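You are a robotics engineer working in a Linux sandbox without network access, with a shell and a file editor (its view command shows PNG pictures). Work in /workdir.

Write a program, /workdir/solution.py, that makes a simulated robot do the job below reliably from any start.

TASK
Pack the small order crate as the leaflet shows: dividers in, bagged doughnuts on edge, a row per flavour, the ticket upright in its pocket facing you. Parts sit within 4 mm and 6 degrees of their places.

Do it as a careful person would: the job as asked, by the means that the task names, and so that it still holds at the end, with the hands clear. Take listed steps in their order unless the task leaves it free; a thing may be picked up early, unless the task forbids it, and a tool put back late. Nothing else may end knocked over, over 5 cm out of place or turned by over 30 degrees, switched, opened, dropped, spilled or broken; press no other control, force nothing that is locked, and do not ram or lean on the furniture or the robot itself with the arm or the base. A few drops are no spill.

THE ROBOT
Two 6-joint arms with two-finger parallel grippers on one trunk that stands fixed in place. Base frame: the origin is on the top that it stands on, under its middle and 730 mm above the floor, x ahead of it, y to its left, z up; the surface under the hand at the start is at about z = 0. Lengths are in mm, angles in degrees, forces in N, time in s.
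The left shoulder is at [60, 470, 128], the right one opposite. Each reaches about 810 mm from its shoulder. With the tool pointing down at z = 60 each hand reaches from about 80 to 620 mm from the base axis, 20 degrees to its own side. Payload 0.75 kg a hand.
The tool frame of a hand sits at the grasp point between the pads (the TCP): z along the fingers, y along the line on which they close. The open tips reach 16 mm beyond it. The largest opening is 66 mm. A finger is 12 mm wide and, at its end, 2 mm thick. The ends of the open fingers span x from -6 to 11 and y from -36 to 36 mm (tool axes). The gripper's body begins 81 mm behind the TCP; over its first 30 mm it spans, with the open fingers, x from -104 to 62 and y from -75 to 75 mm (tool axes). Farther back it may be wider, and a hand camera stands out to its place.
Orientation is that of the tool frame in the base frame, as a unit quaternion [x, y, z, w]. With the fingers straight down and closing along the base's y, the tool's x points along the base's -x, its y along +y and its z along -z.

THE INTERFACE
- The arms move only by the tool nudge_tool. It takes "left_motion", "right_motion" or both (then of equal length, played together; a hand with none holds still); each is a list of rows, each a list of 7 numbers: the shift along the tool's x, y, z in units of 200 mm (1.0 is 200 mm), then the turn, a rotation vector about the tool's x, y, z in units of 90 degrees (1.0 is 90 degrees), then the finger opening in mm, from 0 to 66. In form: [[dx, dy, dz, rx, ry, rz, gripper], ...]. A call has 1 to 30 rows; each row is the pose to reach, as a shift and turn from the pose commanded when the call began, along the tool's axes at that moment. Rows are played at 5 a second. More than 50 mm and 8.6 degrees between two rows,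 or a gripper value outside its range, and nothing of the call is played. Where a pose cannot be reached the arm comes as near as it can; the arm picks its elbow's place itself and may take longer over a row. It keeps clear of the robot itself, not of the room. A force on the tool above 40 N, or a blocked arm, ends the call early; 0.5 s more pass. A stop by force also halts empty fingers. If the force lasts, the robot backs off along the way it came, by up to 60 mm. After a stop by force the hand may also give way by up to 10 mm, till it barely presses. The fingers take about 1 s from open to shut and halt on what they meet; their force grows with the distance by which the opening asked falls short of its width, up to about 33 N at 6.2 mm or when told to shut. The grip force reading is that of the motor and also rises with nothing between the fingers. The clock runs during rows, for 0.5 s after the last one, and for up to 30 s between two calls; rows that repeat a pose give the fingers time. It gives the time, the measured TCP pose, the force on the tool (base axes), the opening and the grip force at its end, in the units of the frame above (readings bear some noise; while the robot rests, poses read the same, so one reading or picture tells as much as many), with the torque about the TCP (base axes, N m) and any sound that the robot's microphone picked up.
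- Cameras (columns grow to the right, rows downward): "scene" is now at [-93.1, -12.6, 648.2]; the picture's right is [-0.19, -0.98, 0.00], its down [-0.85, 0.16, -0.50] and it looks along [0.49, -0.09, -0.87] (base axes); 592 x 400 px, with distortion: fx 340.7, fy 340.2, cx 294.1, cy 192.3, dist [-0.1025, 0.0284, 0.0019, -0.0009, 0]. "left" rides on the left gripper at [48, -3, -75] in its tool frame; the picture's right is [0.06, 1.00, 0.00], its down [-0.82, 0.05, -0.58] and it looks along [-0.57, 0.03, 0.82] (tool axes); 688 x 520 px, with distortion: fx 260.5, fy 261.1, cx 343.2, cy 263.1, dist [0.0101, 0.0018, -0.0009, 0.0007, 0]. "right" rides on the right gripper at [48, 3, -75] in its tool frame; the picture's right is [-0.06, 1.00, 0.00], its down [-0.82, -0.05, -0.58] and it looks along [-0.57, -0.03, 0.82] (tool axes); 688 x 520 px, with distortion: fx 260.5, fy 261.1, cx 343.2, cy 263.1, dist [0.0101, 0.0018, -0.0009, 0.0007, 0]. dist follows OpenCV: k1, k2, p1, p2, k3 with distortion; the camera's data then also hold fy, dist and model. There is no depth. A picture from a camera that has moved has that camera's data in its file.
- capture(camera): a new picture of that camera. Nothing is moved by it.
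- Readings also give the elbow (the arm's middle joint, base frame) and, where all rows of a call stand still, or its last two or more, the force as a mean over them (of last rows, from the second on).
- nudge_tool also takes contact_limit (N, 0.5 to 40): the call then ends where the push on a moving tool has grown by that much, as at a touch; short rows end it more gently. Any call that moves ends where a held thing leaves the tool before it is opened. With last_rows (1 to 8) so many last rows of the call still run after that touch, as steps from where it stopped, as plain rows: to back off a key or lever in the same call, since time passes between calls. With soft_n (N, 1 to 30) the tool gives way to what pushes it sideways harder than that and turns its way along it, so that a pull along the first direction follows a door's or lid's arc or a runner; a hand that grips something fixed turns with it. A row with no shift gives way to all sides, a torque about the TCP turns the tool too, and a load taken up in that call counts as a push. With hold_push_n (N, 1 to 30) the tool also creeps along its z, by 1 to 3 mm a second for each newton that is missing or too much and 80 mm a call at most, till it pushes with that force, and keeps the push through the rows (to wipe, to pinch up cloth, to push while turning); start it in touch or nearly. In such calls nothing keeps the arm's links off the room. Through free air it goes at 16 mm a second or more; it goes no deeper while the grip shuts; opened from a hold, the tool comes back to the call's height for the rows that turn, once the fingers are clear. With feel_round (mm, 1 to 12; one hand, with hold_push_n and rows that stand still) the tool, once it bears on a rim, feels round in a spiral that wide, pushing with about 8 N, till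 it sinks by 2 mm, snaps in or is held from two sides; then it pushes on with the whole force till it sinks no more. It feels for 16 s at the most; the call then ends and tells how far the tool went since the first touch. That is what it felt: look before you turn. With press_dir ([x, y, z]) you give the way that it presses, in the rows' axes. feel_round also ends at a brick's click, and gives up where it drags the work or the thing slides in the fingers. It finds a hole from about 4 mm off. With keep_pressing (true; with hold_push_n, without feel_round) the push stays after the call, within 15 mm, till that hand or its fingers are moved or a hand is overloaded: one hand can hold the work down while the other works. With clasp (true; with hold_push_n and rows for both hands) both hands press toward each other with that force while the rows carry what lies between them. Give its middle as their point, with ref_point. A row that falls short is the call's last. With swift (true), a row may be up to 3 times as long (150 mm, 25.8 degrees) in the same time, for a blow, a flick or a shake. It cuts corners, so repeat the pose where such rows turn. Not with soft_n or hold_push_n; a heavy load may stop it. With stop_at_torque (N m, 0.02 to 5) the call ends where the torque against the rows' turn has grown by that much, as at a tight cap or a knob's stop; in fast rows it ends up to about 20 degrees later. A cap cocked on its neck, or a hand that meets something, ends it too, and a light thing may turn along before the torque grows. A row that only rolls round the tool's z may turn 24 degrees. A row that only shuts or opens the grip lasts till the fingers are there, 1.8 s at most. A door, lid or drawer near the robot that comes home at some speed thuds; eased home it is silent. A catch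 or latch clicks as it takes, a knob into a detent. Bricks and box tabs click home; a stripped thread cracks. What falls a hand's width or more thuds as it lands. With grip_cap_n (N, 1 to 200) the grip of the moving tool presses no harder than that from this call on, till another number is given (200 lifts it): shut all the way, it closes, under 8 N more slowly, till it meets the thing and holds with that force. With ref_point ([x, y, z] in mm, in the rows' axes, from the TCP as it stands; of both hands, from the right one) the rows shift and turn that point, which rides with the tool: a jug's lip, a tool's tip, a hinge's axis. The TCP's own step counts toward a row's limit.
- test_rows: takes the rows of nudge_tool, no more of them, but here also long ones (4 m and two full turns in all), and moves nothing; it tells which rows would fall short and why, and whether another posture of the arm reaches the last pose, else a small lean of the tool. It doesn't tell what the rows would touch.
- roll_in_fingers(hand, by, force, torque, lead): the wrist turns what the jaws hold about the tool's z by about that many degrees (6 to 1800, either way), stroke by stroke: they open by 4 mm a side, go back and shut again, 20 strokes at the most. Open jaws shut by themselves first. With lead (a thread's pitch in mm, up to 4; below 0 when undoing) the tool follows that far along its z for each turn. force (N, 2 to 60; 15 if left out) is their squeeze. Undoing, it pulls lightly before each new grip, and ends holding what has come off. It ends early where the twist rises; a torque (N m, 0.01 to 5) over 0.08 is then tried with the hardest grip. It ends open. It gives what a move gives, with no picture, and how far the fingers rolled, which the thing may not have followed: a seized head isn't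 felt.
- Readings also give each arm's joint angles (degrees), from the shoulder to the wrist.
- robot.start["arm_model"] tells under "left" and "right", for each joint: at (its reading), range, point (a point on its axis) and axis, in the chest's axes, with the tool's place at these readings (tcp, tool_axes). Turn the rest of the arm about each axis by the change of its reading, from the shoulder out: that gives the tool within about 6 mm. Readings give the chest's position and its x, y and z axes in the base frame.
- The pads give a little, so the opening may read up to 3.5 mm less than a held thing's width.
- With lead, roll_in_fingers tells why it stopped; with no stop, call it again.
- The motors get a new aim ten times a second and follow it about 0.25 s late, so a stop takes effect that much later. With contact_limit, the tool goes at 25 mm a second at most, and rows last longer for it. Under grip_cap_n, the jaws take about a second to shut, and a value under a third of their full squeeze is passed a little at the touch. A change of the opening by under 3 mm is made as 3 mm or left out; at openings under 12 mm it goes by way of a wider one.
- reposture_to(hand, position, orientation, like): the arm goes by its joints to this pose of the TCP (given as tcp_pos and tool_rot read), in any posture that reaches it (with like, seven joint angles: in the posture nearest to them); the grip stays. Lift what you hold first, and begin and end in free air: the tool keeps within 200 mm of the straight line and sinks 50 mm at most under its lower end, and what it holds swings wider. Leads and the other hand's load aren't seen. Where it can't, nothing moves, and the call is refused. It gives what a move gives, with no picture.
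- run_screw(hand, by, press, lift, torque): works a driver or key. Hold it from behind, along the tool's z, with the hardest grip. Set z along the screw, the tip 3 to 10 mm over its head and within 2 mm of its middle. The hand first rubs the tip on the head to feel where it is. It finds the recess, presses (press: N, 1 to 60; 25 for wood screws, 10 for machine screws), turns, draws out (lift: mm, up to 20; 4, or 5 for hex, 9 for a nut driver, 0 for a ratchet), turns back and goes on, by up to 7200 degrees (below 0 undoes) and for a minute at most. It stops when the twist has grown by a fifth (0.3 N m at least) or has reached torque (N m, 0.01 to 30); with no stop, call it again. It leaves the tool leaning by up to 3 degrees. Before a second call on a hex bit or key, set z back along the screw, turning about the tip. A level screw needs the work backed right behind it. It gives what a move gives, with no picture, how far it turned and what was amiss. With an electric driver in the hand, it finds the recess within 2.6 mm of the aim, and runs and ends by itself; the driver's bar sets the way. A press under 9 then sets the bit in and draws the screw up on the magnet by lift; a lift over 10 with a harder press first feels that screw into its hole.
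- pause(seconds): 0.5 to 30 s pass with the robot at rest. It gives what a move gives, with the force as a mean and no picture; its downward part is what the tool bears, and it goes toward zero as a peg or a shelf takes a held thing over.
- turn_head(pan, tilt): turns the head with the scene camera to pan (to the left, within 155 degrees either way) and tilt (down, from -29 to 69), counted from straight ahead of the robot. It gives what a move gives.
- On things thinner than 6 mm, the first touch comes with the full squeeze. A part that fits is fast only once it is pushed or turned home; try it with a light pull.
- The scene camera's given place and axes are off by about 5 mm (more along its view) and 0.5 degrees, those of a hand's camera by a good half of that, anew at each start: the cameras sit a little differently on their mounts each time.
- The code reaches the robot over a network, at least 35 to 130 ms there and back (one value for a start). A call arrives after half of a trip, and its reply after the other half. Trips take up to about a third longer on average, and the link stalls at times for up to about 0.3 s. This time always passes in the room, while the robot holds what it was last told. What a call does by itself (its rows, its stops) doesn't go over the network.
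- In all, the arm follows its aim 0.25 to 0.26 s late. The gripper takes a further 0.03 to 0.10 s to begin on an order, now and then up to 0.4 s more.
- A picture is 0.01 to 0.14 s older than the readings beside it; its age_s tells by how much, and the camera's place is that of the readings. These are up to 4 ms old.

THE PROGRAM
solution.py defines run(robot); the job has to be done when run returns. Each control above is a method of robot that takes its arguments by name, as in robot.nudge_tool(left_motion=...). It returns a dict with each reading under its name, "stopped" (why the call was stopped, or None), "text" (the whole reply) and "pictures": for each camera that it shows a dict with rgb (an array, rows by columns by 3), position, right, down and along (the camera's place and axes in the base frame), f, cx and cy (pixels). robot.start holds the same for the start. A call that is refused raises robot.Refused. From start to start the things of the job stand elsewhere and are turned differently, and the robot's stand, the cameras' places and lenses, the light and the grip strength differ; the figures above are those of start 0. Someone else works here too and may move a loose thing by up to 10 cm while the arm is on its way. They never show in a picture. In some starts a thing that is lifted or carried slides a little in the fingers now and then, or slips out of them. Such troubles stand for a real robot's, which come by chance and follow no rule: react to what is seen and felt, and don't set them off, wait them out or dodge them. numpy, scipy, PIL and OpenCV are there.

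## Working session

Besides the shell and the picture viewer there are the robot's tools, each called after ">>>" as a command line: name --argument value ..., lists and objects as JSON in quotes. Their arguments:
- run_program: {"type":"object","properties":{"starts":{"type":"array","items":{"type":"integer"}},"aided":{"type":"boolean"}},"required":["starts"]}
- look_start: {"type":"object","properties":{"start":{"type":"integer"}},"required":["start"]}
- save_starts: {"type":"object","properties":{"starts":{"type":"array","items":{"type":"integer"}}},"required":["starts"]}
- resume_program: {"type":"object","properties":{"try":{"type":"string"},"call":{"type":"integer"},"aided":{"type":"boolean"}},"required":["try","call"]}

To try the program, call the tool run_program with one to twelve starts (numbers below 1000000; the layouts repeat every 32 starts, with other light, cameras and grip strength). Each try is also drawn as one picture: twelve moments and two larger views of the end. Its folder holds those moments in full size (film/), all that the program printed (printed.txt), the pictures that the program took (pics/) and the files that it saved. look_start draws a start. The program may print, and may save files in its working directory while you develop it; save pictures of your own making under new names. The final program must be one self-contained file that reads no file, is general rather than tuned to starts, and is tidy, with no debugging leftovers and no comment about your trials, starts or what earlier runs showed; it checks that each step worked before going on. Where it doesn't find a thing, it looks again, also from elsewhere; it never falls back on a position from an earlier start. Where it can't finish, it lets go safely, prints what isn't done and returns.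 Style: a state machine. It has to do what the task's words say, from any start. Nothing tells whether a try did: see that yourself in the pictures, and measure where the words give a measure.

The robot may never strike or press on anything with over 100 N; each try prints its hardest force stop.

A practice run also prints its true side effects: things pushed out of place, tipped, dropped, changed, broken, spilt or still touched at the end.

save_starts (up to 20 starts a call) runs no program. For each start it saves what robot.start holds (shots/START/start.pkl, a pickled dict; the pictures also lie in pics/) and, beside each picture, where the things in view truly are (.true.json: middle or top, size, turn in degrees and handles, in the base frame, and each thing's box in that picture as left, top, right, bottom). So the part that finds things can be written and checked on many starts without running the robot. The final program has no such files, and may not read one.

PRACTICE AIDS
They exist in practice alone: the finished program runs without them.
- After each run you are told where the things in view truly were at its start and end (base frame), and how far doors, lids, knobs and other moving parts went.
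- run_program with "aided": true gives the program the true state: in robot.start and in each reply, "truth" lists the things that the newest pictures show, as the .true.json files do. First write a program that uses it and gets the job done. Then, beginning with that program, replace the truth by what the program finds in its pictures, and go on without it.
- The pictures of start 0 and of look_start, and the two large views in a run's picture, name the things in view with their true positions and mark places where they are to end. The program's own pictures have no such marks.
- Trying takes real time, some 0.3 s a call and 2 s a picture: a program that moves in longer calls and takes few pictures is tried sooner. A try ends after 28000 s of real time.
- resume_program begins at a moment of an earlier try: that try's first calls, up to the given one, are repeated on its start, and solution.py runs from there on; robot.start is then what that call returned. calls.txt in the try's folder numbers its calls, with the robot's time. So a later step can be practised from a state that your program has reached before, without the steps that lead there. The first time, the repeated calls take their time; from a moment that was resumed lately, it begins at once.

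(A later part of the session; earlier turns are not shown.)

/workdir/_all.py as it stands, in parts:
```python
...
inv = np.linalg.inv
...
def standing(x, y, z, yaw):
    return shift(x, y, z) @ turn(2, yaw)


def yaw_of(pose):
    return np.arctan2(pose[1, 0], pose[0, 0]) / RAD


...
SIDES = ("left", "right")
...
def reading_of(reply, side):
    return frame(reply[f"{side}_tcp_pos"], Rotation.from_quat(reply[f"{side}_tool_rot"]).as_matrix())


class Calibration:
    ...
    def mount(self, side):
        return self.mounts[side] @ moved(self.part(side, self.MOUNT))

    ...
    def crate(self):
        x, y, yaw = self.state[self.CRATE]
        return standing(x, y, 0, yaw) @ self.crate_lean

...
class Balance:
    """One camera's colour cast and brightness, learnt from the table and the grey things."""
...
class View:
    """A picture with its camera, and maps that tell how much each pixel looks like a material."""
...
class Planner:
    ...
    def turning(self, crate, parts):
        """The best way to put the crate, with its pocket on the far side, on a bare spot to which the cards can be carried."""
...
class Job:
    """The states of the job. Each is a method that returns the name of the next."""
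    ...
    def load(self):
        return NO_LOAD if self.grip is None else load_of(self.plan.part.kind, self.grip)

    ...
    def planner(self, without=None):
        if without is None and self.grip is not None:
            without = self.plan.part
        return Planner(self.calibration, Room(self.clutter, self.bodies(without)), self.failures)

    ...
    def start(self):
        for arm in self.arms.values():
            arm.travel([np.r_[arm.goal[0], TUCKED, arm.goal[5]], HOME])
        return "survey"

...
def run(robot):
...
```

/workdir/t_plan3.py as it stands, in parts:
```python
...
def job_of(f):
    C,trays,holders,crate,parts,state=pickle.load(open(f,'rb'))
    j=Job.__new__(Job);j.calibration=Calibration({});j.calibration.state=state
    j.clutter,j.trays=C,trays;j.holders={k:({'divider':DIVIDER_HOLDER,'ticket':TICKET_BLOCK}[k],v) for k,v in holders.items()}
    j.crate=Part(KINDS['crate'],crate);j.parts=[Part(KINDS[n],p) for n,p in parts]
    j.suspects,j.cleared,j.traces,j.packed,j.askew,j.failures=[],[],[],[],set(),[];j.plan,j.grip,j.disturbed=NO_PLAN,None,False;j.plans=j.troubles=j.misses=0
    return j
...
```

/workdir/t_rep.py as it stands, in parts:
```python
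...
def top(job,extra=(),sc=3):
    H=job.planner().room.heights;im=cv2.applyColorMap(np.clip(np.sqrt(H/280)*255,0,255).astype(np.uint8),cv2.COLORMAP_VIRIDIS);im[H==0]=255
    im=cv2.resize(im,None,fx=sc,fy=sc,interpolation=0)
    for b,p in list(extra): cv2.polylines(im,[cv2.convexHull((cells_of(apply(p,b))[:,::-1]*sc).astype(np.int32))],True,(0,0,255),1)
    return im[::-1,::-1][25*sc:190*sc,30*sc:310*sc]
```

View /workdir/pics/a.png

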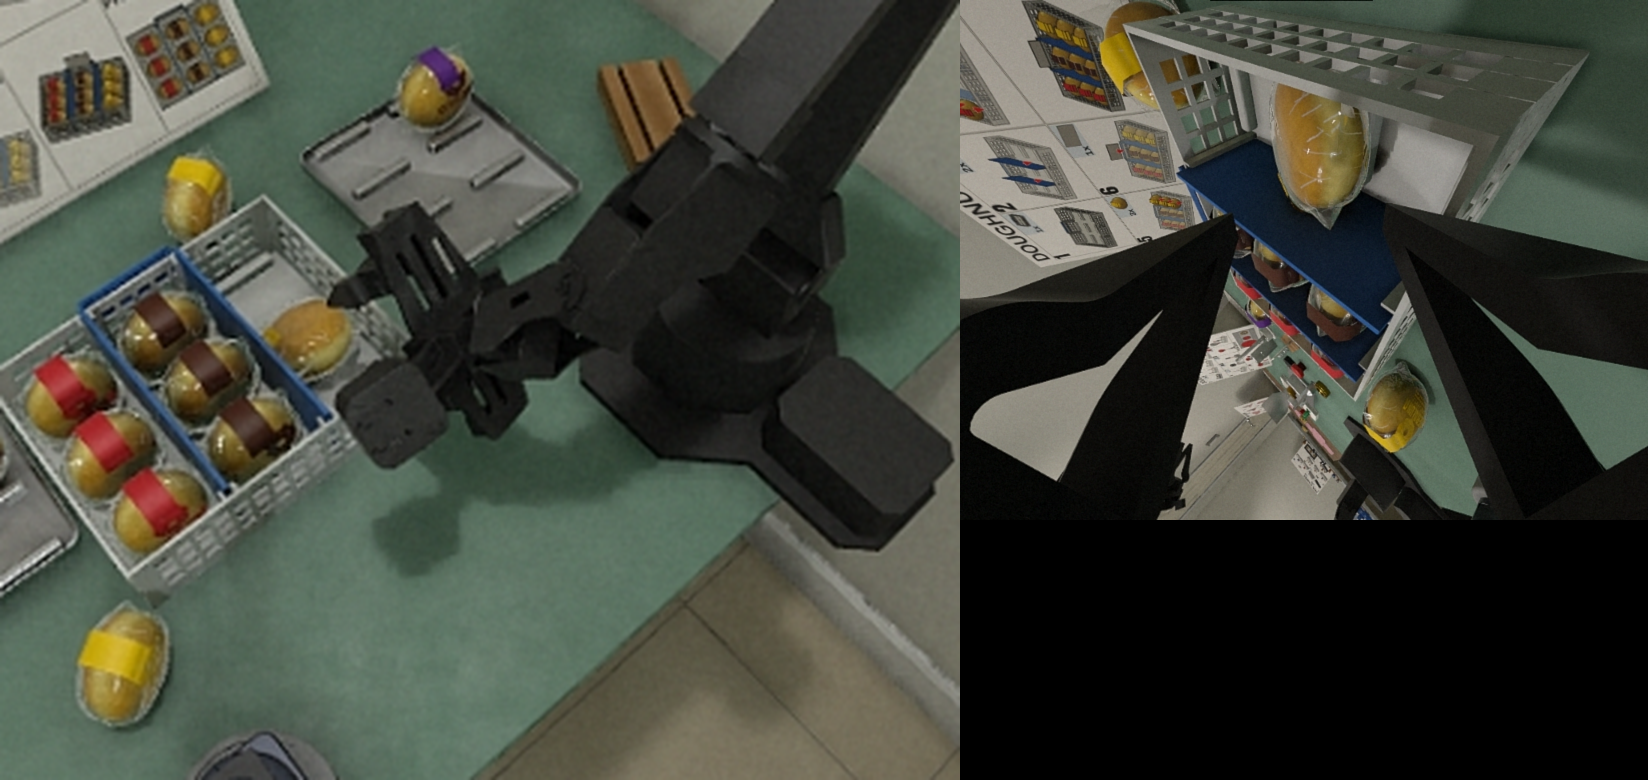

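```bash
cd /workdir && sed -n '1,34p;/    def may_retry/,/    def unpack/p;/    def look_around/,/    def hover/p;/    def start/,/    def seek_crate/p;/    def choose(/,/    def choose_part/p;/    def give_up/,$p' parts/p8_job.py; awk '$2<420' runs/065_start388/calls.txt | awk '{printf "%s:%d:%s ", $1,$2,substr($4,1,4)} END{print ""}' | fold -w 220; ls runs/065_start388/pics | grep png | head -70 | tr '\n' ' ' | fold -w 220
```

```text
# ---------------------------------------------------------------------------- the job

TUCKED = np.array([-10.0, 90, 0, 100])
HEAD_TURNS = (((0, 60), (42, 58), (-42, 58)), ((15, 50), (70, 62), (-70, 62), (-15, 68)))
DITHER = ((0, 0), (0, 1.2), (0, -1.2), (1.2, 0), (-1.2, 0), (0, 2.4), (0, -2.4))
PATIENCE = 14       # troubles in a row before the job is given up
FAINT = 0.12        # a held part that shows less well is not where it is thought to be
MOST_PLANS = 100
MOST_SEATINGS = 4   # of one place
SLANTS = {"divider": (0, 3, -3), "ticket": (0, 4, -4, 8, -8, 12, -12)}
PLAY = (4, 6, 7)    # how far a part may have slid in the fingers: along, down and round
CARD_PLAY = {"divider": (6, 1.5, 2), "ticket": (2, 2, 0.4)}    # in fingers that have just shut


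class Job:
    """The states of the job. Each is a method that returns the name of the next."""

    def __init__(self, robot):
        self.robot = robot
        self.balances = {camera: Balance() for camera in ("scene", *SIDES)}
        first = {side: View(side, robot.start["pictures"][side], self.balances[side]) for side in SIDES}
        self.calibration = Calibration({side: inv(reading_of(robot.start, side)) @ first[side].stated for side in SIDES})
        self.arms = {side: Arm(robot, side, self.calibration) for side in SIDES}
        self.views, self.clutter, self.calibrated, self.disturbed = [], None, False, False
        self.crate, self.crate_astray = Part(KINDS["crate"], None), False
        self.parts, self.trays, self.holders = [], [], {}
        self.suspects, self.cleared, self.traces = [], [], []
        self.packed, self.askew, self.seatings, self.failures = [], set(), Counter(), []
        self.plan, self.grip, self.held_shape, self.seat = NO_PLAN, None, None, None
        self.plans = self.troubles = self.misses = 0

    # ------------------------------------------------------------------ what is known

    @property
    def may_retry(self):
        """Whether to try the place again with the same grip; each miss pushes a doughnut up in the fingers."""
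        return self.misses < (3 if self.plan.part.kind.name in FLAVOURS else len(DITHER))

    def distrust_hold(self, cost):
        self.failures.append((self.plan.side, self.plan.part.pose @ self.plan.hold.tool, cost))

    def lose_track(self, *poses):
        """Forgets the doughnut of the plan, which is to be sought about these poses."""
        self.parts.remove(self.plan.part)
        self.traces = [pose[:3, 3] for pose in poses]
        self.suspects, self.cleared = self.traces[:], []
        self.disturbed |= any(gap(pose, self.crate.pose) < 170 for pose in poses)

    def unpack(self, place, pose):
    def look_around(self, thoroughly):
        """Takes new views of the table: with the head, and if need be with the hands too."""
        self.views = []
        for pan, tilt in HEAD_TURNS[0] + HEAD_TURNS[1] * thoroughly:
            self.robot.turn_head(pan=pan, tilt=tilt)
            self.views.append(self.look("scene"))
        if self.clutter is None:
            self.clutter = clutter_of(self.views, [])
        for side, waist, roll in product(SIDES * thoroughly, (0, 45, 90), (0, 160)):
            joints = np.r_[waist * -np.sign(SHOULDERS[side][1]), TUCKED, roll]
            if self.grip is None and self.planner().strain(side, joints) < 3:
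                self.go(side, joints)
                self.views.append(self.look(side))

    def spot_crate(self):
        """Finds the crate anew in the views."""
        before = self.crate.pose
        for view in self.views:
            pose = find_crate(view, before if self.calibrated else None)
            if pose is not None:
                flipped = before is not None and abs(wrap(yaw_of(pose) - yaw_of(before))) > 90
                self.calibration.set_crate(pose @ turn(2, 180 * flipped), 12, 1.5)
                if self.see_crate(view, 0.25) is not None:
                    return
        raise Trouble("the crate is not in sight")

    def spot(self, count, apart, avoid, finder, *arguments):
        """The poses, `apart` from each other and from those to `avoid`, of what a finder finds in the views.

        The head's views come first; those of the hands only make up the count.
        """
        poses = []
        for from_head in (True, False):
            if from_head or len(poses) < count:
                fits = [found for view in self.views if (view.camera == "scene") == from_head for found in finder(view, *arguments)]
                poses += [found.pose for found in distinct(fits, apart) if all(gap(found.pose, other) > apart for other in poses + avoid)]
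        return poses

    def spot_doughnuts(self, before, known):
        """Finds the doughnuts that stand where they stood `before`; one that seems new is only suspected."""
        new = []
        for flavour in FLAVOURS:
            for pose in self.spot(self.wanted(flavour), 35, known, find_doughnuts, flavour):
                same = [old for old in before if old.kind.name == flavour and gap(old.pose, pose) < 18]
                if same or not before or flavour == "blueberry":
                    raised = any(covers(TRAY, tray, pose) for tray in self.trays)
                    self.parts += same[:1] or [Part(KINDS[flavour], upright(pose, 36 + TRAY[0, 2] * raised))]
                else:
                    new.append((flavour, pose[:3, 3]))
        self.suspect([(200 * (flavour not in self.missing()), spot) for flavour, spot in new])

    def suspect(self, leads):
        """Picks the spots to examine, from pairs of a doubt (mm) and a spot, and from whatever looks like a bun."""
        for view in self.views:
            mark_strays(view, self.doughnuts())
            leads += [(200 if view.camera == "scene" else 400, spot) for spot in blobs(view, "stray", 35, 400, 9000)
                      if self.clutter[tuple(cells_of(spot))] < 140]
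        leads = [(doubt + min((norm((spot - trace)[:2]) for trace in self.traces), default=0), spot)
                 for doubt, spot in leads + [(370, trace) for trace in self.traces]]
        ranks = [Fit(frame(spot), None, -doubt - 600 * sum(norm((spot - other)[:2]) < 45 for other in self.cleared), 0) for doubt, spot in leads]
        self.suspects = [rank.pose[:3, 3] for rank in distinct(ranks, 45)[:5]]

    def map_table(self):
        """Finds the loose things in the views, and how high the rest may be."""
        self.views = [self.calibration.correct(view) for view in self.views]
        before, self.parts = self.parts, [part for part in self.parts if part.fallen or self.over_crate(part.pose)]
        known = [part.pose for part in self.parts] + [self.crate.pose @ place.pose for place in self.packed]
        self.trays = self.spot(0, 160, [], find_trays, self.crate.pose)
        self.spot_doughnuts(before, known)
        count = self.lacking("divider")
        for pose in self.spot(1, 100, [self.crate.pose], find_dividers, count)[:1] if count else []:
            self.parts += [Part(KINDS["divider"], pose @ shift(y=offset)) for offset in divider_offsets(count)]
            if count == 2:
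                self.holders["divider"] = DIVIDER_HOLDER, pose
        others = known + [part.pose for part in self.parts] + [pose for name, (_, pose) in self.holders.items() if name != "ticket"]
        for pose in self.spot(1, 42, others, find_tickets)[:1] if self.lacking("ticket") else []:
            self.parts.append(Part(KINDS["ticket"], pose @ turn(2, 180 * (yaw_of(pose) > 0))))
            self.holders["ticket"] = TICKET_BLOCK, pose
        self.clutter = thinned(self.clutter, self.views, self.bodies()) if before else clutter_of(self.views, self.bodies())
        note(self, "map", None, None)

    # ------------------------------------------------------------------ moving

    def go(self, side, joints):
        """Moves an arm through the open, once the other is out of its way."""
        for arm, end in [(other, HOME) for other in self.arms.values() if other.side != side] + [(self.arms[side], joints)]:
            if abs(arm.posture - end).max() > 0.5:
                arm.travel(self.planner().route(arm.side, arm.posture, end, self.load if arm.side == self.plan.side else NO_LOAD))

    def go_to(self, side, tool):
        self.go(side, self.calibration.joints(side, tool))

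    def above(self, tool, rise):
        high = self.planner().above(self.plan.side, tool, rise, self.load)[1]
        if high is None:
            raise Trouble("the place is out of reach")
        return high

    def withdraw(self, rise, way=Z):
        """Goes straight out from between things, then on to the height for carrying."""
        start = frame(35 * way) @ self.calibration.tool(self.plan.side, self.arm.posture)
        self.arm.glide(start, 5, free=False)
        high = self.planner().above(self.plan.side, start, rise - 35 * way[2], self.load)[1]
        self.arm.glide(shift(z=rise - 35 * way[2]) @ start if high is None else high, 12)

    def hover(self, pose):
    def start(self):
        for arm in self.arms.values():
            arm.travel([np.r_[arm.goal[0], TUCKED, arm.goal[5]], HOME])
        return "survey"

    def survey(self):
        if self.clutter is not None:
            self.go(SIDES[0], HOME)
        self.look_around(thoroughly=self.troubles > 2)
        if self.crate_astray:
            return "seek_crate"
        self.spot_crate()
        if not self.calibrated:
            self.clutter = clutter_of(self.views, self.bodies())
            return "calibrate"
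        if self.grip is None:
            self.map_table()
        return "choose"

    def calibrate(self):
        """Each hand looks at its fingers and, from three sides, at the crate."""
        pocket = 0
        for side in self.nearest_first():
            sightings = 0
            for tilt, roll, opening in ((0, 0, 66), (14, 50, 41), (-14, -50, 54), (10, -25, 66), (-10, 25, 48)):
                if sightings < 3:
                    self.arms[side].opening = opening
                    view = self.view_crate(side, tilt, roll)
                    self.see_fingers(view, self.arms[side].width)
                    self.views.append(view)
                    crate = self.see_crate(view, 0.55, 9)
                    if crate is not None:
                        sightings += 1
                        pocket += pocket_side(view, crate)
            if sightings < 2:
                raise Trouble(f"the {side} camera does not make out the crate")
        note(self, "pocket", None, pocket)
        self.calibration.state[Calibration.CRATE][2] += 180 * (pocket < 0)
        self.crate.pose, self.calibrated = self.calibration.crate(), True
        self.map_table()
        return "choose"

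    def seek_crate(self):
    def choose(self):
        places, strays = self.open_places(), self.strays()
        self.plans += 1
        if places and self.plans > MOST_PLANS:
            return "give_up"
        if self.grip is not None:
            return self.choose_for_held()
        self.plan = NO_PLAN
        if self.crate_astray:
            plan = self.planner(self.crate).turning(self.crate, self.parts)
        elif self.suspects and self.missing():
            return "examine"
        elif strays:
            plan = self.choose_in_crate(strays[0])
        elif not places or self.disturbed and self.packed:
            return "inspect"
        else:
            plan = self.choose_part(places)
            if not self.packed and (plan.cost > HOPELESS or abs(wrap(yaw_of(self.crate.pose) - POCKET_FAR)) > 15):
                plan = self.planner(self.crate).turning(self.crate, self.parts)
        note(self, "plan", None, plan)
        if plan.cost > HOPELESS + 3 * self.troubles:
            raise Trouble("no arm can make the next move")
        self.plan, self.misses = plan, 0
        return "approach"

    def choose_part(self, places):
    def give_up(self):
        """Puts back what is in the hand."""
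        if self.grip is not None:
            if self.plan.place:
                self.plan = self.plan._replace(goal=self.plan.part.pose, place=None)
            self.set_down()
        return "finish"

    def finish(self):
        if self.clutter is not None:
            self.go(SIDES[0], HOME)
        return "report"

    def report(self):
        missing = [place.name for place in PLACES if place not in self.packed or place in self.askew]
        print(f"Not done: {', '.join(missing)}." if missing else "The crate is packed.")


def run(robot):
    job, state = Job(robot), "start"
    while state:
        try:
            state = getattr(job, state)()
        except (Trouble, robot.Refused) as trouble:
            note(job, "TROUBLE", None, f"{state}: {trouble}")
            print(f"Trouble in the state {state}: {trouble}.")
            job.troubles += 1
            state = "recover" if job.troubles <= PATIENCE + 3 else "report"
1:0:repo 2:4:nudg 3:4:repo 4:9:nudg 5:10:turn 6:10:capt 7:11:turn 8:11:capt 9:14:turn 10:14:capt 11:21:nudg 12:21:capt 13:25:nudg 14:25:capt 15:30:nudg 16:30:capt 17:36:nudg 18:43:nudg 19:44:nudg 20:44:capt 21:49:nudg 22
:49:capt 23:53:nudg 24:54:capt 25:90:nudg 26:91:turn 27:91:capt 28:93:turn 29:93:capt 30:95:turn 31:95:capt 32:123:turn 33:123:capt 34:125:turn 35:125:capt 36:127:turn 37:127:capt 38:155:turn 39:155:capt 40:156:turn 41:1
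56:capt 42:158:turn 43:159:capt 44:160:turn 45:161:capt 46:162:turn 47:162:capt 48:165:turn 49:165:capt 50:167:turn 51:167:capt 52:169:nudg 53:170:capt 54:176:nudg 55:176:capt 56:182:nudg 57:183:nudg 58:183:capt 59:189:n
udg 60:189:capt 61:196:nudg 62:197:nudg 63:197:capt 64:203:nudg 65:203:capt 66:210:nudg 67:212:nudg 68:214:nudg 69:215:capt 70:221:nudg 71:221:capt 72:227:nudg 73:228:nudg 74:228:capt 75:234:nudg 76:234:capt 77:241:nudg 
78:242:nudg 79:242:capt 80:248:nudg 81:248:capt 82:284:nudg 83:284:capt 84:284:test 85:287:nudg 86:287:capt 87:289:nudg 88:291:nudg 89:294:nudg 90:294:nudg 91:296:nudg 92:298:nudg 93:301:nudg 94:307:nudg 95:310:nudg 96:3
12:nudg 97:313:repo 98:314:nudg 99:315:nudg 100:317:nudg 101:320:nudg 102:323:nudg 103:323:capt 104:330:nudg 105:331:nudg 106:331:capt 107:332:test 108:335:nudg 109:335:capt 110:337:nudg 111:338:nudg 112:341:nudg 113:341
:nudg 114:343:nudg 115:343:capt 116:345:nudg 117:348:nudg 118:355:nudg 119:357:nudg 120:357:capt 121:358:test 122:360:nudg 123:362:nudg 124:364:nudg 125:364:capt 126:368:nudg 127:369:nudg 128:370:nudg 129:372:nudg 130:37
4:nudg 131:374:capt 132:377:nudg 133:377:capt 134:385:nudg 135:386:nudg 136:386:capt 137:387:test 138:389:nudg 139:389:capt 140:391:nudg 141:393:nudg 142:395:nudg 143:396:nudg 144:397:nudg 145:397:capt 146:400:nudg 147:4
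03:nudg 148:409:nudg 149:410:nudg 150:410:capt 151:411:test 152:414:nudg 153:415:nudg 154:417:nudg 155:417:capt 
000_left.png 000_right.png 000_scene.png 007_scene.png 009_scene.png 011_scene.png 014_right.png 016_right.png 019_right.png 025_left.png 028_left.png 030_left.png 034_scene.png 036_scene.png 038_scene.png 041_scene.png 
043_scene.png 045_scene.png 048_scene.png 050_scene.png 052_scene.png 054_scene.png 056_scene.png 058_scene.png 060_scene.png 062_left.png 064_left.png 068_left.png 070_left.png 074_left.png 076_left.png 081_right.png 08
3_right.png 087_right.png 090_right.png 093_right.png 096_right.png 099_right.png 102_right.png 121_right.png 124_right.png 128_right.png 134_right.png 140_right.png 145_right.png 152_right.png 154_right.png 157_right.pn
g 160_right.png 167_right.png 172_right.png 178_right.png 184_right.png 186_right.png 188_right.png 191_right.png 200_scene.png 202_scene.png 204_scene.png 207_right.png 209_right.png 211_right.png 214_right.png 217_righ
t.png 224_right.png 229_right.png 234_right.png 241_right.png 244_right.png 247_right.png 
```

View /workdir/runs/065_start388/film.png

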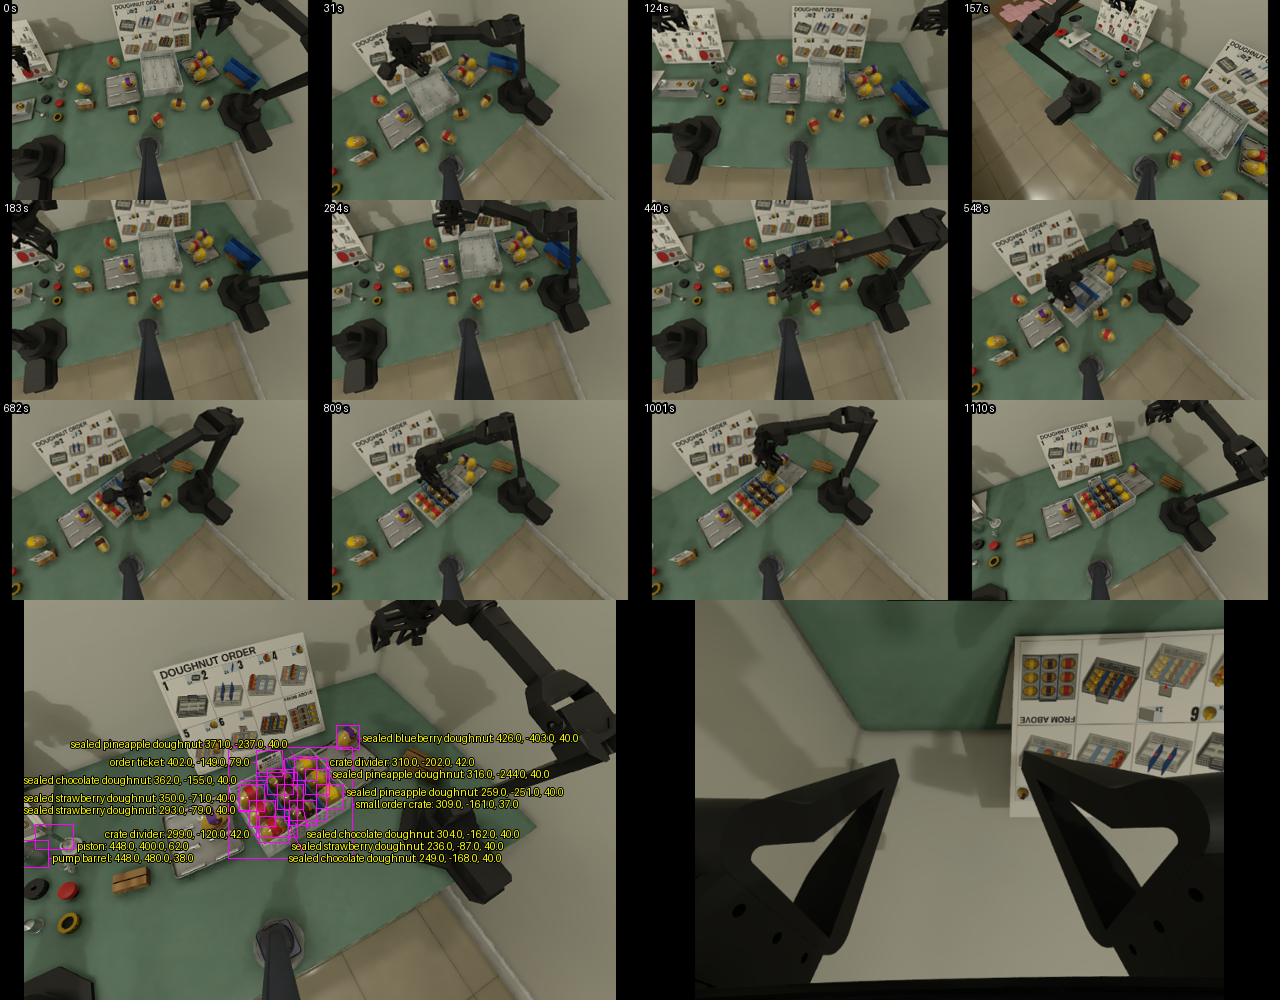

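```bash
cd /workdir && ls x_*.py t_*.py | tr '\n' ' '; echo; cat x_dev.py | head -70; cat t_plan3.py; ls -d runs/*_start4 runs/*_start36 runs/*_start68 runs/*_start100 runs/*_start132 runs/*_start164 runs/*_start196 runs/*_start228 runs/*_start260 runs/*_start292 runs/*_start324 runs/*_start356 2>/dev/null
```

```text
t_51.py t_acc.py t_arm.py t_blk.py t_cal.py t_cal2.py t_cal3.py t_calls.py t_chg.py t_crate.py t_cs.py t_div.py t_dn0.py t_dn1.py t_dn2.py t_dn3.py t_dn4.py t_dn5.py t_dv0.py t_dv2.py t_dv3.py t_dv4.py t_dv5.py t_dv6.py t_dvm.py t_dvs.py t_ekf.py t_ex.py t_fing.py t_fr.py t_glob.py t_gr.py t_h.py t_h2.py t_hc.py t_hc2.py t_hd.py t_held.py t_heldstat.py t_insp.py t_lane.py t_lean.py t_log.py t_lost.py t_mov.py t_mov2.py t_n.py t_near.py t_o.py t_pics.py t_plan.py t_plan2.py t_plan3.py t_plan4.py t_probe.py t_reg.py t_rep.py t_right.py t_room.py t_sc.py t_sc2.py t_scene.py t_scene2.py t_sco.py t_seat.py t_self.py t_shown.py t_slide.py t_slips.py t_sw.py t_tilt.py t_tilt2.py t_tilt3.py t_tip.py t_tip2.py t_tip3.py t_tip4.py t_tk.py t_tk2.py t_tk3.py t_tk4.py t_top.py t_tq.py t_tr.py t_tr2.py t_turn.py t_wall.py t_wall2.py t_wall3.py t_way.py t_way2.py t_wide.py t_wide2.py t_worlds.py t_z.py x_arm.py x_card.py x_cards.py x_crate.py x_dev.py x_drop.py x_drop1.py x_fall.py x_flat.py x_flat_pinch.py x_foot.py x_head.py x_knock.py x_lane.py x_probe.py x_rim.py x_scoop.py x_self.py x_ticket.py x_top.py x_wall.py 
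# ---- development harness: logs against the truth when it is there
import pickle, time, traceback
np.set_printoptions(precision=1, suppress=True, linewidth=200)
LOG = []
class Spy:
    def __init__(s, robot): s._r, s.start, s.Refused, s.n, s.pics, s.truth, s.t = robot, robot.start, robot.Refused, 0, 0, robot.start.get("truth"), 0
    def __getattr__(s, name):
        def call(**kw):
            r = getattr(s._r, name)(**kw); s.n += 1
            s.truth = r.get("truth", s.truth); s.t = r.get("time_s", s.t)
            odd = {k: v for k, v in r.items() if v and k not in s.start and k not in ("truth", "pictures", "text") and "allow a turn" not in k and "mean force" not in k and "so far" not in k}
            if odd: say("  reply", name, odd)
            LOG.append(("call", s.n, name, {k: v for k, v in kw.items() if "motion" not in k}, {k: v for k, v in r.items() if k not in ("pictures", "text")}))
            return r
        return call
LINES = []
def say(*a): LINES.append(" ".join(str(x) for x in a))
def true_pose(t):
    n = t["name"]
    if "order crate" in n: return standing(*t["centre"][:2], 0, t["yaw"]) @ shift(y=-3.5)
    return standing(*t["centre"], t["yaw"] + 90 * n.endswith("divider"))
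def versus(job, name, pose):
    T = [t for t in job.robot.truth or [] if name + " doughnut" in t["name"] or t["name"].endswith(name)]
    if not T: return ""
    t = min(T, key=lambda t: norm(true_pose(t)[:3, 3] - pose[:3, 3])); P = true_pose(t)
    if abs(wrap(yaw_of(P) - yaw_of(pose))) > 90: P = P @ HALF_TURN
    return "true-err %s tilt %s" % (between(P, pose)[[0, 1, 2, 5]], t["tilt"])
def rel(job, name, pose, crate):
    T = [t for t in job.robot.truth or [] if "order crate" in t["name"]]
    return versus(job, name, true_pose(T[0]) @ (HALF_TURN if abs(wrap(T[0]["yaw"] - yaw_of(crate))) > 90 else SAME) @ inv(crate) @ pose) if T else ""
def lying(job, name, pose):
    T = [t for t in job.robot.truth or [] if name + " doughnut" in t["name"]]
    if not T: return ""
    t = min(T, key=lambda t: norm(t["centre"] - pose[:3, 3])); return "TRUE %s tilt %s yaw %s" % (np.array(t["centre"]), t["tilt"], t["yaw"])
def note(job, what, view, value, guess=None, *more):
    tag = "[%d] %s" % (job.robot.n, what)
    if view is not None: LOG.append((what, job.robot.n, view.camera, view.pose, view.doubt, value and tuple(value), guess, more[0].kind.name if what == "check" else job.plan.part and job.plan.part.kind.name))
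    if what == "fingers": say(tag, "%.2f" % value.share)
    elif what == "crate": say(tag, view.camera, "%.2f" % value.share, between(guess, value.pose))
    elif what == "part": say(tag, "%.2f" % value.share, "score %.2f" % value.score, between(guess, value.pose), versus(job, job.plan.part.kind.name, value.pose))
    elif what == "held": say(tag, "%.2f" % value.share, between(guess, value.pose)[[0, 2, 4]], "slid %+.1f" % (more[1].score - more[0].score), between(guess, more[1].pose)[[0, 2, 4]], rel(job, job.plan.part.kind.name, job.arm.tool @ inv(job.grip), job.crate.pose))
    elif what == "check": say(tag, more[0].name, "%.2f score %.2f" % (value.share, value.score), between(guess, value.pose)[[0, 1, 5]], rel(job, more[0].kind.name, guess, job.crate.pose))
    elif what == "plan":
        if value.side: T = value.hold.tool; say(tag, value.part.kind.name, value.part.pose[:2, 3], value.side, "lean %.0f" % np.degrees(np.arctan2(-T[2, 0], -T[2, 2])), value.hold.square, value.hold.state, "rest %d" % value.hold.rest[2, 2], "cost %.1f" % value.cost, value.place.name if value.place else value.goal[:2, 3], versus(job, value.part.kind.name, value.part.pose))
    elif what in ("entered", "seated"): say(tag, value, change_of(inv(job.seat) @ job.arm.tool @ inv(job.grip)), "w", job.arm.width)
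    elif what == "reference": pass
    elif what == "shown": LOG.append(("shown2", job.robot.n, "scene", view.pose, view.doubt, None, more[0], job.grip)); say(tag, "%.2f" % value.share, between(guess, value.pose)[[0, 2, 4]], "was", rel(job, "ticket", guess, job.crate.pose), "now", rel(job, "ticket", value.pose, job.crate.pose))
    elif what == "examine":
        views, flavour, near, known, f = value
        LOG.append(("examine", job.robot.n, [(v.pose, v.doubt) for v in views], flavour, near, known, tuple(f)))
        say(tag, flavour, near[:2], "score %.2f share %.2f" % (f.score, f.share), f.pose is not None and (f.pose[:3, 3], f.pose[2, :3] * 100, lying(job, flavour, f.pose)))
    elif what == "scoop": say(tag, value)
    elif what == "map": say(tag, "suspects", [s[:2] for s in job.suspects], "trays", [t[:2, 3] for t in job.trays], *("\n      %s %s %s" % (p.kind.name, p.pose[:2, 3], versus(job, p.kind.name, p.pose)) for p in job.parts))
    elif what == "carried": say(tag, versus(job, job.plan.part.kind.name, job.arm.tool @ inv(job.grip)))
    elif what == "TROUBLE":
        say(tag, value); print(tag, value[:100]); job.total = getattr(job, "total", 0) + 1
        if job.total > 24 or job.troubles > 5: raise SystemError("dev limit")
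    else: say(tag, value)
def verdict(truth):
    C = [true_pose(t) for t in truth if "order crate" in t["name"]]
    if not C: return "no crate"
    out = []
    for place in PLACES:
        T = [t for t in truth if place.kind.name + " doughnut" in t["name"] or t["name"].endswith(place.kind.name)]
        if not T: out.append("-"); continue
        t = min(T, key=lambda t: gap(true_pose(t), C[0] @ place.pose)); d = inv(C[0] @ place.pose) @ true_pose(t)
        out.append("%.1f/%.0f" % (norm(d[:3, 3]), max(abs(wrap(yaw_of(d), 360 if place.kind.name == "ticket" else 180)), t["tilt"])))
    return " ".join(out)
_run = run
def run(robot):
from t_rep import *
from multiprocessing import Pool
def desc(p):
    if p.side is None: return 'NONE'
    T=p.hold.tool;lean=np.degrees(np.arctan2(T[2,0],-T[2,2]))*-1
    return '%s%s%s'%(p.side[0],'' if p.hold.state=='grasp' else p.hold.state,'' if p.place else '>')+('(%.0f)'%p.cost if p.cost>3.5 else '')
def job_of(f):
    C,trays,holders,crate,parts,state=pickle.load(open(f,'rb'))
    j=Job.__new__(Job);j.calibration=Calibration({});j.calibration.state=state
    j.clutter,j.trays=C,trays;j.holders={k:({'divider':DIVIDER_HOLDER,'ticket':TICKET_BLOCK}[k],v) for k,v in holders.items()}
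    j.crate=Part(KINDS['crate'],crate);j.parts=[Part(KINDS[n],p) for n,p in parts]
    j.suspects,j.cleared,j.traces,j.packed,j.askew,j.failures=[],[],[],[],set(),[];j.plan,j.grip,j.disturbed=NO_PLAN,None,False;j.plans=j.troubles=j.misses=0
    return j
def one(f):
    j=job_of(f);s=int(f.split('start')[1][:-4]);o='%2d %s'%(s%32,f[7:10]);t0=time.process_time()
    if len(j.parts)<14: o+=' [%s]'%dict((n,j.lacking(n)) for n in KINDS if j.lacking(n)>0)
    for _ in range(int(os.environ.get('N',25))):
        try: st=j.choose()
        except Trouble as e: o+=' !!'+str(e);break
        if st!='approach': break
        p=j.plan;o+=' '+desc(p)
        if p.part is j.crate: o+='C%d,%d,%d'%(*p.goal[:2,3],yaw_of(p.goal))
        if p.place: j.parts.remove(p.part);j.packed.append(p.place)
        else: p.part.pose=p.goal
    return o
if __name__=='__main__':
    F=sorted(glob.glob('worlds/*.pkl'),key=lambda f:int(f.split('start')[1][:-4])%32)
    if sys.argv[1:]: F=[f for f in F if str(int(f.split('start')[1][:-4])%32) in sys.argv[1:]]
    with Pool(2) as p:
        for o in p.imap(one,F): print(o,flush=True)
runs/026_start4
runs/051_start196
runs/052_start4
runs/053_start196
runs/053_start228
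runs/054_start196
runs/055_start196
runs/056_start260
runs/057_start260
runs/059_start324
runs/063_start4
runs/064_start4
```

```bash
cd /workdir && export OMP_NUM_THREADS=1 OPENBLAS_NUM_THREADS=1; sed -n '71,200p' x_dev.py; cat t_rep.py | head -50; cat t_worlds.py; grep -l "no arm can" runs/0[5-6]*/printed.txt; for r in runs/0{52_start4,53_start196,53_start228,55_start196,57_start260,59_start324,63_start4,64_start4}; do grep -m1 "plan" $r/notes.txt | cut -c1-120; done; N=1 timeout 550 python t_plan3.py | awk '/C|!!/' | cut -c1-60 | paste - - - 
```

```text
    t0 = time.process_time(); spy = Spy(robot)
    try: _run(spy)
    except Exception: say(traceback.format_exc()[-700:]); print(traceback.format_exc()[-(40 if "dev limit" in traceback.format_exc() else 400):])
    open("notes.txt", "w").write("\n".join(LINES) + "\n"); pickle.dump(LOG, open("log.pkl", "wb"))
    if spy.truth: print(verdict(spy.truth))
    print("cpu %.0f" % (time.process_time() - t0))
from t_n import *
import _all
_all.note=lambda *a:None
class Replay:
    Refused=type('Refused',(Exception,),{})
    def __init__(s,run):
        s.R=Run(run);st=int(s.R.dir.split('start')[1]);s.calls=[l for l in s.R.L if l[0]=='call'];s.k=0
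        s.start=dict(pickle.load(open(f'shots/{st}/start.pkl','rb'))) if st<32 else dict(s.R.L[0][4])
        if st>=32: s.start['pictures']={c:pic(f'{s.R.dir}/pics/000_{c}.png') for c in('scene','left','right')}
    def __getattr__(s,name):
        def call(**kw):
            if name=='capture':
                while s.calls[s.k][2]!='capture': s.k+=1
                l=s.calls[s.k];s.k+=1;c,f=s.R.files[l[1]];assert c==kw['camera'],(c,kw);return {'pictures':{c:pic(f)}}
            l=s.calls[s.k]
            if l[2]=='capture': return [x for x in s.calls[:s.k] if x[2]!='capture'][-1][4]
            s.k+=1;return l[4]
        return call
def mapped(run):
    f=f'/tmp/job_{run}.pkl';r=Replay(run);job=Job(r);st='start'
    while st!='choose': st=getattr(job,st)()
    return job
def top(job,extra=(),sc=3):
    H=job.planner().room.heights;im=cv2.applyColorMap(np.clip(np.sqrt(H/280)*255,0,255).astype(np.uint8),cv2.COLORMAP_VIRIDIS);im[H==0]=255
    im=cv2.resize(im,None,fx=sc,fy=sc,interpolation=0)
    for b,p in list(extra): cv2.polylines(im,[cv2.convexHull((cells_of(apply(p,b))[:,::-1]*sc).astype(np.int32))],True,(0,0,255),1)
    return im[::-1,::-1][25*sc:190*sc,30*sc:310*sc]
from t_rep import *
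from multiprocessing import Pool
os.makedirs('worlds',exist_ok=True)
def one(d):
    run=d[5:];f=f'worlds/{run}.pkl'
    if os.path.exists(f): return
    try:
        job=mapped(run)
        pickle.dump((job.clutter,job.trays,{k:v[1] for k,v in job.holders.items()},job.crate.pose,[(p.kind.name,p.pose) for p in job.parts],job.calibration.state),open(f,'wb'))
    except BaseException as e: print(run,repr(e)[:80],flush=True)
if __name__=='__main__':
    D=sorted(glob.glob('runs/0[3-9]*_start*'),reverse=True);n=Counter();keep=[]
    for d in D:
        s=int(d.split('start')[1])
        if os.path.exists(d+'/log.pkl') and n[s%32]<3 and s not in [int(k.split('start')[1]) for k in keep]: n[s%32]+=1;keep.append(d)
    print(sorted(n.items()))
    with Pool(2) as p: p.map(one,keep,1)
runs/050_start190/printed.txt
runs/051_start196/printed.txt
runs/053_start196/printed.txt
runs/065_start388/printed.txt
[24] plan crate [ 371.8 -135.8] right lean 0 True grasp rest 1 cost 8.7 [ 300. -140.] true-err [-2.2 -1.9  0.  -0.2] til
[23] plan crate [ 371.6 -134.1] left lean -15 True grasp rest 1 cost 54.8 [120. 210.] true-err [-1.8 -3.7  0.  -0.2] til
[24] plan crate [ 373.4 -135.6] right lean 0 True grasp rest 1 cost 8.6 [ 300. -140.] true-err [-3.8 -2.4  0.  -0.1] til
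[23] plan crate [ 371.7 -134.1] right lean 0 True grasp rest 1 cost 10.0 [ 300. -140.] true-err [-2.  -3.7  0.  -0.2] ti
[24] plan crate [ 370.8 -135.7] right lean 0 True grasp rest 1 cost 8.5 [ 300. -140.] true-err [-1.2 -1.9  0.  -0.2] til
[24] plan crate [ 371.5 -135.6] right lean 0 True grasp rest 1 cost 8.5 [ 300. -140.] true-err [-1.9 -2.2  0.  -0.2] til
[24] plan crate [ 371.5 -135.7] right lean 0 True grasp rest 1 cost 8.8 [ 300. -140.] true-err [-2.  -2.   0.  -0.2] til
[24] plan crate [ 371.9 -135.8] right lean 0 True grasp rest 1 cost 8.8 [ 300. -140.] true-err [-2.3 -2.   0.  -0. ] tilmultiprocessing.pool.RemoteTraceback: 
"""
Traceback (most recent call last):
  File "/workdir/t_plan3.py", line 18, in one
    try: st=j.choose()
            ~~~~~~~~^^
  File "/workdir/_all.py", line 2062, in choose
    if self.crate_astray:
       ^^^^^^^^^^^^^^^^^
AttributeError: 'Job' object has no attribute 'crate_astray'
"""

The above exception was the direct cause of the following exception:

Traceback (most recent call last):
  File "/workdir/t_plan3.py", line 30, in <module>
    for o in p.imap(one,F): print(o,flush=True)
             ~~~~~~^^^^^^^
AttributeError: 'Job' object has no attribute 'crate_astray'
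```

>>> save_starts --starts '[388]'

```text
shots/388: start.pkl, pics/000_scene.true.json, pics/000_right.true.json, pics/000_left.true.json
```

```bash
cd /workdir && export OMP_NUM_THREADS=1 OPENBLAS_NUM_THREADS=1; sed -i 's/j.plans=j.troubles=j.misses=0/j.plans=j.troubles=j.misses=0;j.crate_astray=False/' t_plan3.py; sed -n '/^def pic/,/^[a-z]/p' t_*.py | head -12; sed -n '/^def reading_of/,/^$/p' parts/p2_kinematics.py; sed -n '/    def look(/,/    def follow_grip/p' parts/p8_job.py;  N=1 timeout 550 python t_plan3.py | awk '/C|!!/' | cut -c1-60 | paste - - - 
```

```text
def reading_of(reply, side):
    return frame(reply[f"{side}_tcp_pos"], Rotation.from_quat(reply[f"{side}_tool_rot"]).as_matrix())

    def look(self, camera):
        view = View(camera, self.robot.capture(camera=camera)["pictures"][camera], self.balances[camera])
        if self.grip is not None and camera == self.plan.side and self.plan.part.kind.name in FLAVOURS:
            bag = view.pixels(apply(inv(self.grip @ self.calibration.mount(camera)), 1.15 * BUN))
            view.maps["hand"] = np.maximum(view["robot"], filled(view.rgb.shape[:2], bag))
        return self.calibration.correct(view)

    def see_fingers(self, view, opening):
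        """Learns from the fingers how the camera sits on the hand."""
        expected = self.calibration.expect(lambda: inv(self.calibration.mount(view.camera)), spread(0.1, 0.1, 0.1, 0.02, 0.02, 0.02))
        found = fit(view, finger_shape(opening), *expected[:2])
        note(self, "fingers", view, found)
        if found.share > 0.4:
            self.calibration.learn(expected, found)

    def see_crate(self, view, least, rounds=3):
        """Learns from the crate; gives its pose as this view has it, or None if it does not show."""
        def model():
            return inv(self.calibration.camera(view)) @ self.calibration.crate()

        lever = carry(inv(model()))
        expected = self.calibration.expect(model, lever @ Calibration.UNMODELLED @ lever.T)
        dividers = [place.pose for place in STEPS[0] if place in self.packed and place is not self.plan.place]
        found = fit(view, divided(crate_shape, dividers), *expected[:2], divided(crate_outline, dividers), rounds)
        note(self, "crate", view, found, expected[0])
        if found.share < least:
            return None
        self.calibration.learn(expected, found)
        self.crate.pose = self.calibration.crate()
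        return self.calibration.correct(view).pose @ found.pose

    def follow_crate(self, view, least=0.38):
        """The pose of the crate, which may have been nudged, in a view of a hand."""
        for sigma, sigma_yaw, rounds, share in ((1.5, 0.6, 3, 0.55), (8, 4, 9, least)):
            self.calibration.loosen_crate(sigma, sigma_yaw)
            crate = self.see_crate(view, share, rounds)
            if crate is not None:
                return crate
        raise Trouble("the crate is not where it was")

    def follow_part(self, part, sigma, sigma_yaw, must_show=True):
        """Corrects, with the working hand's camera, the pose of a loose part."""
        view = self.look(self.plan.side)
        if part is self.crate:
            self.follow_crate(view, 0.33)
            return
        if part.fallen:
            hide_behind(view, self.bodies(part), part.pose[:3, 3])
        look, along = part.kind.loose_look, 4 if part.kind.name == "divider" else 1
        if self.over_crate(part.pose):
            look, along = part.kind.packed_look, 0.5 if part.kind.name == "divider" else 1
        found = recognise(view, look, part.pose, on_table(sigma, sigma_yaw, along=along), 3)
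        note(self, "part", view, found, part.pose)
        if found.score > (0.15 if part.fallen else 0.22):
            part.pose = found.pose
        elif must_show:
            raise Trouble(f"the {part.kind.name} is not where it was")

    def follow_grip(self, view, play=PLAY):
 0 044 r>C360,-70,-90	 0 049 r>C360,-80,-90	 1 051 l>C270,-20,-90
 3 044 r>C260,-170,-90	 3 049 r>(4)C270,-150,-90	 4 051 r>(10)C300,-140,-97
 5 044 r>C300,-70,-90	 5 049 r>C300,-60,-90	 5 036 r>C300,-70,-90
 9 044 r>C210,-120,-90	10 051 l>C290,-20,-90	14 044 r>C250,0,-90
17 046 l>C220,-40,-90	18 046 r>(4)C290,-190,-90	18 049 r>(4)C280,-190,-90
20 049 r>(5)C190,-60,-90	20 047 r>C190,-70,-90	20 044 r>(5)C180,-70,-90
21 051 l>C250,-10,-90	21 043 l>C250,-10,-90	23 049 r>(8)C250,-250,-90
23 043 r>(9)C250,-250,-90	24 051 r>C210,-10,-90	24 034 r>(5)C220,-30,-90
27 034 r>C220,-70,-90	27 051 r>C220,-70,-90	31 034 r>C290,-70,-90
```

```bash
cd /workdir && export OMP_NUM_THREADS=1 OPENBLAS_NUM_THREADS=1; cat > t_rep2.py <<'EOF'
from t_rep import *
class Replay2:
    """Replays a clean run from its pictures alone."""
    Refused=type('Refused',(Exception,),{})
    def __init__(s,run):
        st=int(run.split('start')[1]);s.start=dict(pickle.load(open(f'shots/{st}/start.pkl','rb')))
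        s.files=[f for f in sorted(glob.glob(f'runs/{run}/pics/*.png')) if '/000_' not in f];s.k=0;s.r=dict(s.start)
        s.mount={c:inv(reading_of(s.start,c))@View(c,s.start['pictures'][c],Balance()).stated for c in SIDES}
    def __getattr__(s,name):
        def call(**kw):
            f=s.files[s.k];c=f.split('_')[-1][:-4]
            if name=='capture':
                assert c==kw['camera'],(f,kw);s.k+=1;return {'pictures':{c:pic(f)}}
            if c in SIDES and c+'_motion' in kw:
                T=View(c,pic(f),Balance()).stated@inv(s.mount[c]);s.r=dict(s.r)
                s.r[c+'_tcp_pos']=T[:3,3];s.r[c+'_tool_rot']=Rotation.from_matrix(T[:3,:3]).as_quat();s.r[c+'_grip_width']=kw[c+'_motion'][-1][6]
            return s.r
        return call
if __name__=='__main__':
    job=Job(Replay2(sys.argv[1]));st='start'
    while st!='choose': st=getattr(job,st)()
    pickle.dump((job.clutter,job.trays,{k:v[1] for k,v in job.holders.items()},job.crate.pose,[(p.kind.name,p.pose) for p in job.parts],job.calibration.state),open(f'worlds/{sys.argv[1]}.pkl','wb'))
    print(job.crate.pose[:2,3],yaw_of(job.crate.pose),[(t[:2,3],yaw_of(t)) for t in job.trays],[(p.kind.name[:3],*p.pose[:2,3].round().tolist()) for p in job.parts])
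    p=job.planner(job.crate).turning(job.crate,job.parts);print(p.cost,p.goal)
    from t_plan3 import job_of
    o=job_of(glob.glob('worlds/051_start196*')[0])
    ex=[(job.crate.kind.body,standing(300,-140,0,-97))]
    cv2.imwrite('pics/a.png',np.hstack([top(job,ex),top(o,ex)]))
EOF
python t_rep2.py 065_start388
```

```text
Traceback (most recent call last):
  File "/workdir/t_rep2.py", line 21, in <module>
    while st!='choose': st=getattr(job,st)()
                           ~~~~~~~~~~~~~~~^^
  File "/workdir/_all.py", line 2017, in calibrate
    view = self.view_crate(side, tilt, roll)
  File "/workdir/_all.py", line 1983, in view_crate
    return self.view_of(side, apply(self.crate.pose, 40 * Z), 190, tilt, 0, roll)
           ~~~~~~~~~~~~^^^^^^^^^^^^^^^^^^^^^^^^^^^^^^^^^^^^^^^^^^^^^^^^^^^^^^^^^^
  File "/workdir/_all.py", line 1979, in view_of
    self.go(side, self.planner().easiest(side, poses))
    ~~~~~~~^^^^^^^^^^^^^^^^^^^^^^^^^^^^^^^^^^^^^^^^^^^
  File "/workdir/_all.py", line 1933, in go
    arm.travel(self.planner().route(arm.side, arm.posture, end, self.load if arm.side == self.plan.side else NO_LOAD))
    ~~~~~~~~~~^^^^^^^^^^^^^^^^^^^^^^^^^^^^^^^^^^^^^^^^^^^^^^^^^^^^^^^^^^^^^^^^^^^^^^^^^^^^^^^^^^^^^^^^^^^^^^^^^^^^^^^^
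  File "/workdir/_all.py", line 1530, in travel
    self.follow(np.array([np.interp(marks, lengths, angles) for angles in postures.T]).T)
    ~~~~~~~~~~~^^^^^^^^^^^^^^^^^^^^^^^^^^^^^^^^^^^^^^^^^^^^^^^^^^^^^^^^^^^^^^^^^^^^^^^^^^
  File "/workdir/_all.py", line 1517, in follow
    self.send(poses, **options)
    ~~~~~~~~~^^^^^^^^^^^^^^^^^^
  File "/workdir/_all.py", line 1489, in send
    self.play(rows, **options)
    ~~~~~~~~~^^^^^^^^^^^^^^^^^
  File "/workdir/_all.py", line 1494, in play
    reasons = [f"{key}: {value}" for key, value in self.reply.items() if value and (key == "stopped" or "reach" in key or "short" in key)]
                                                                         ^^^^^
ValueError: The truth value of an array with more than one element is ambiguous. Use a.any() or a.all()
```

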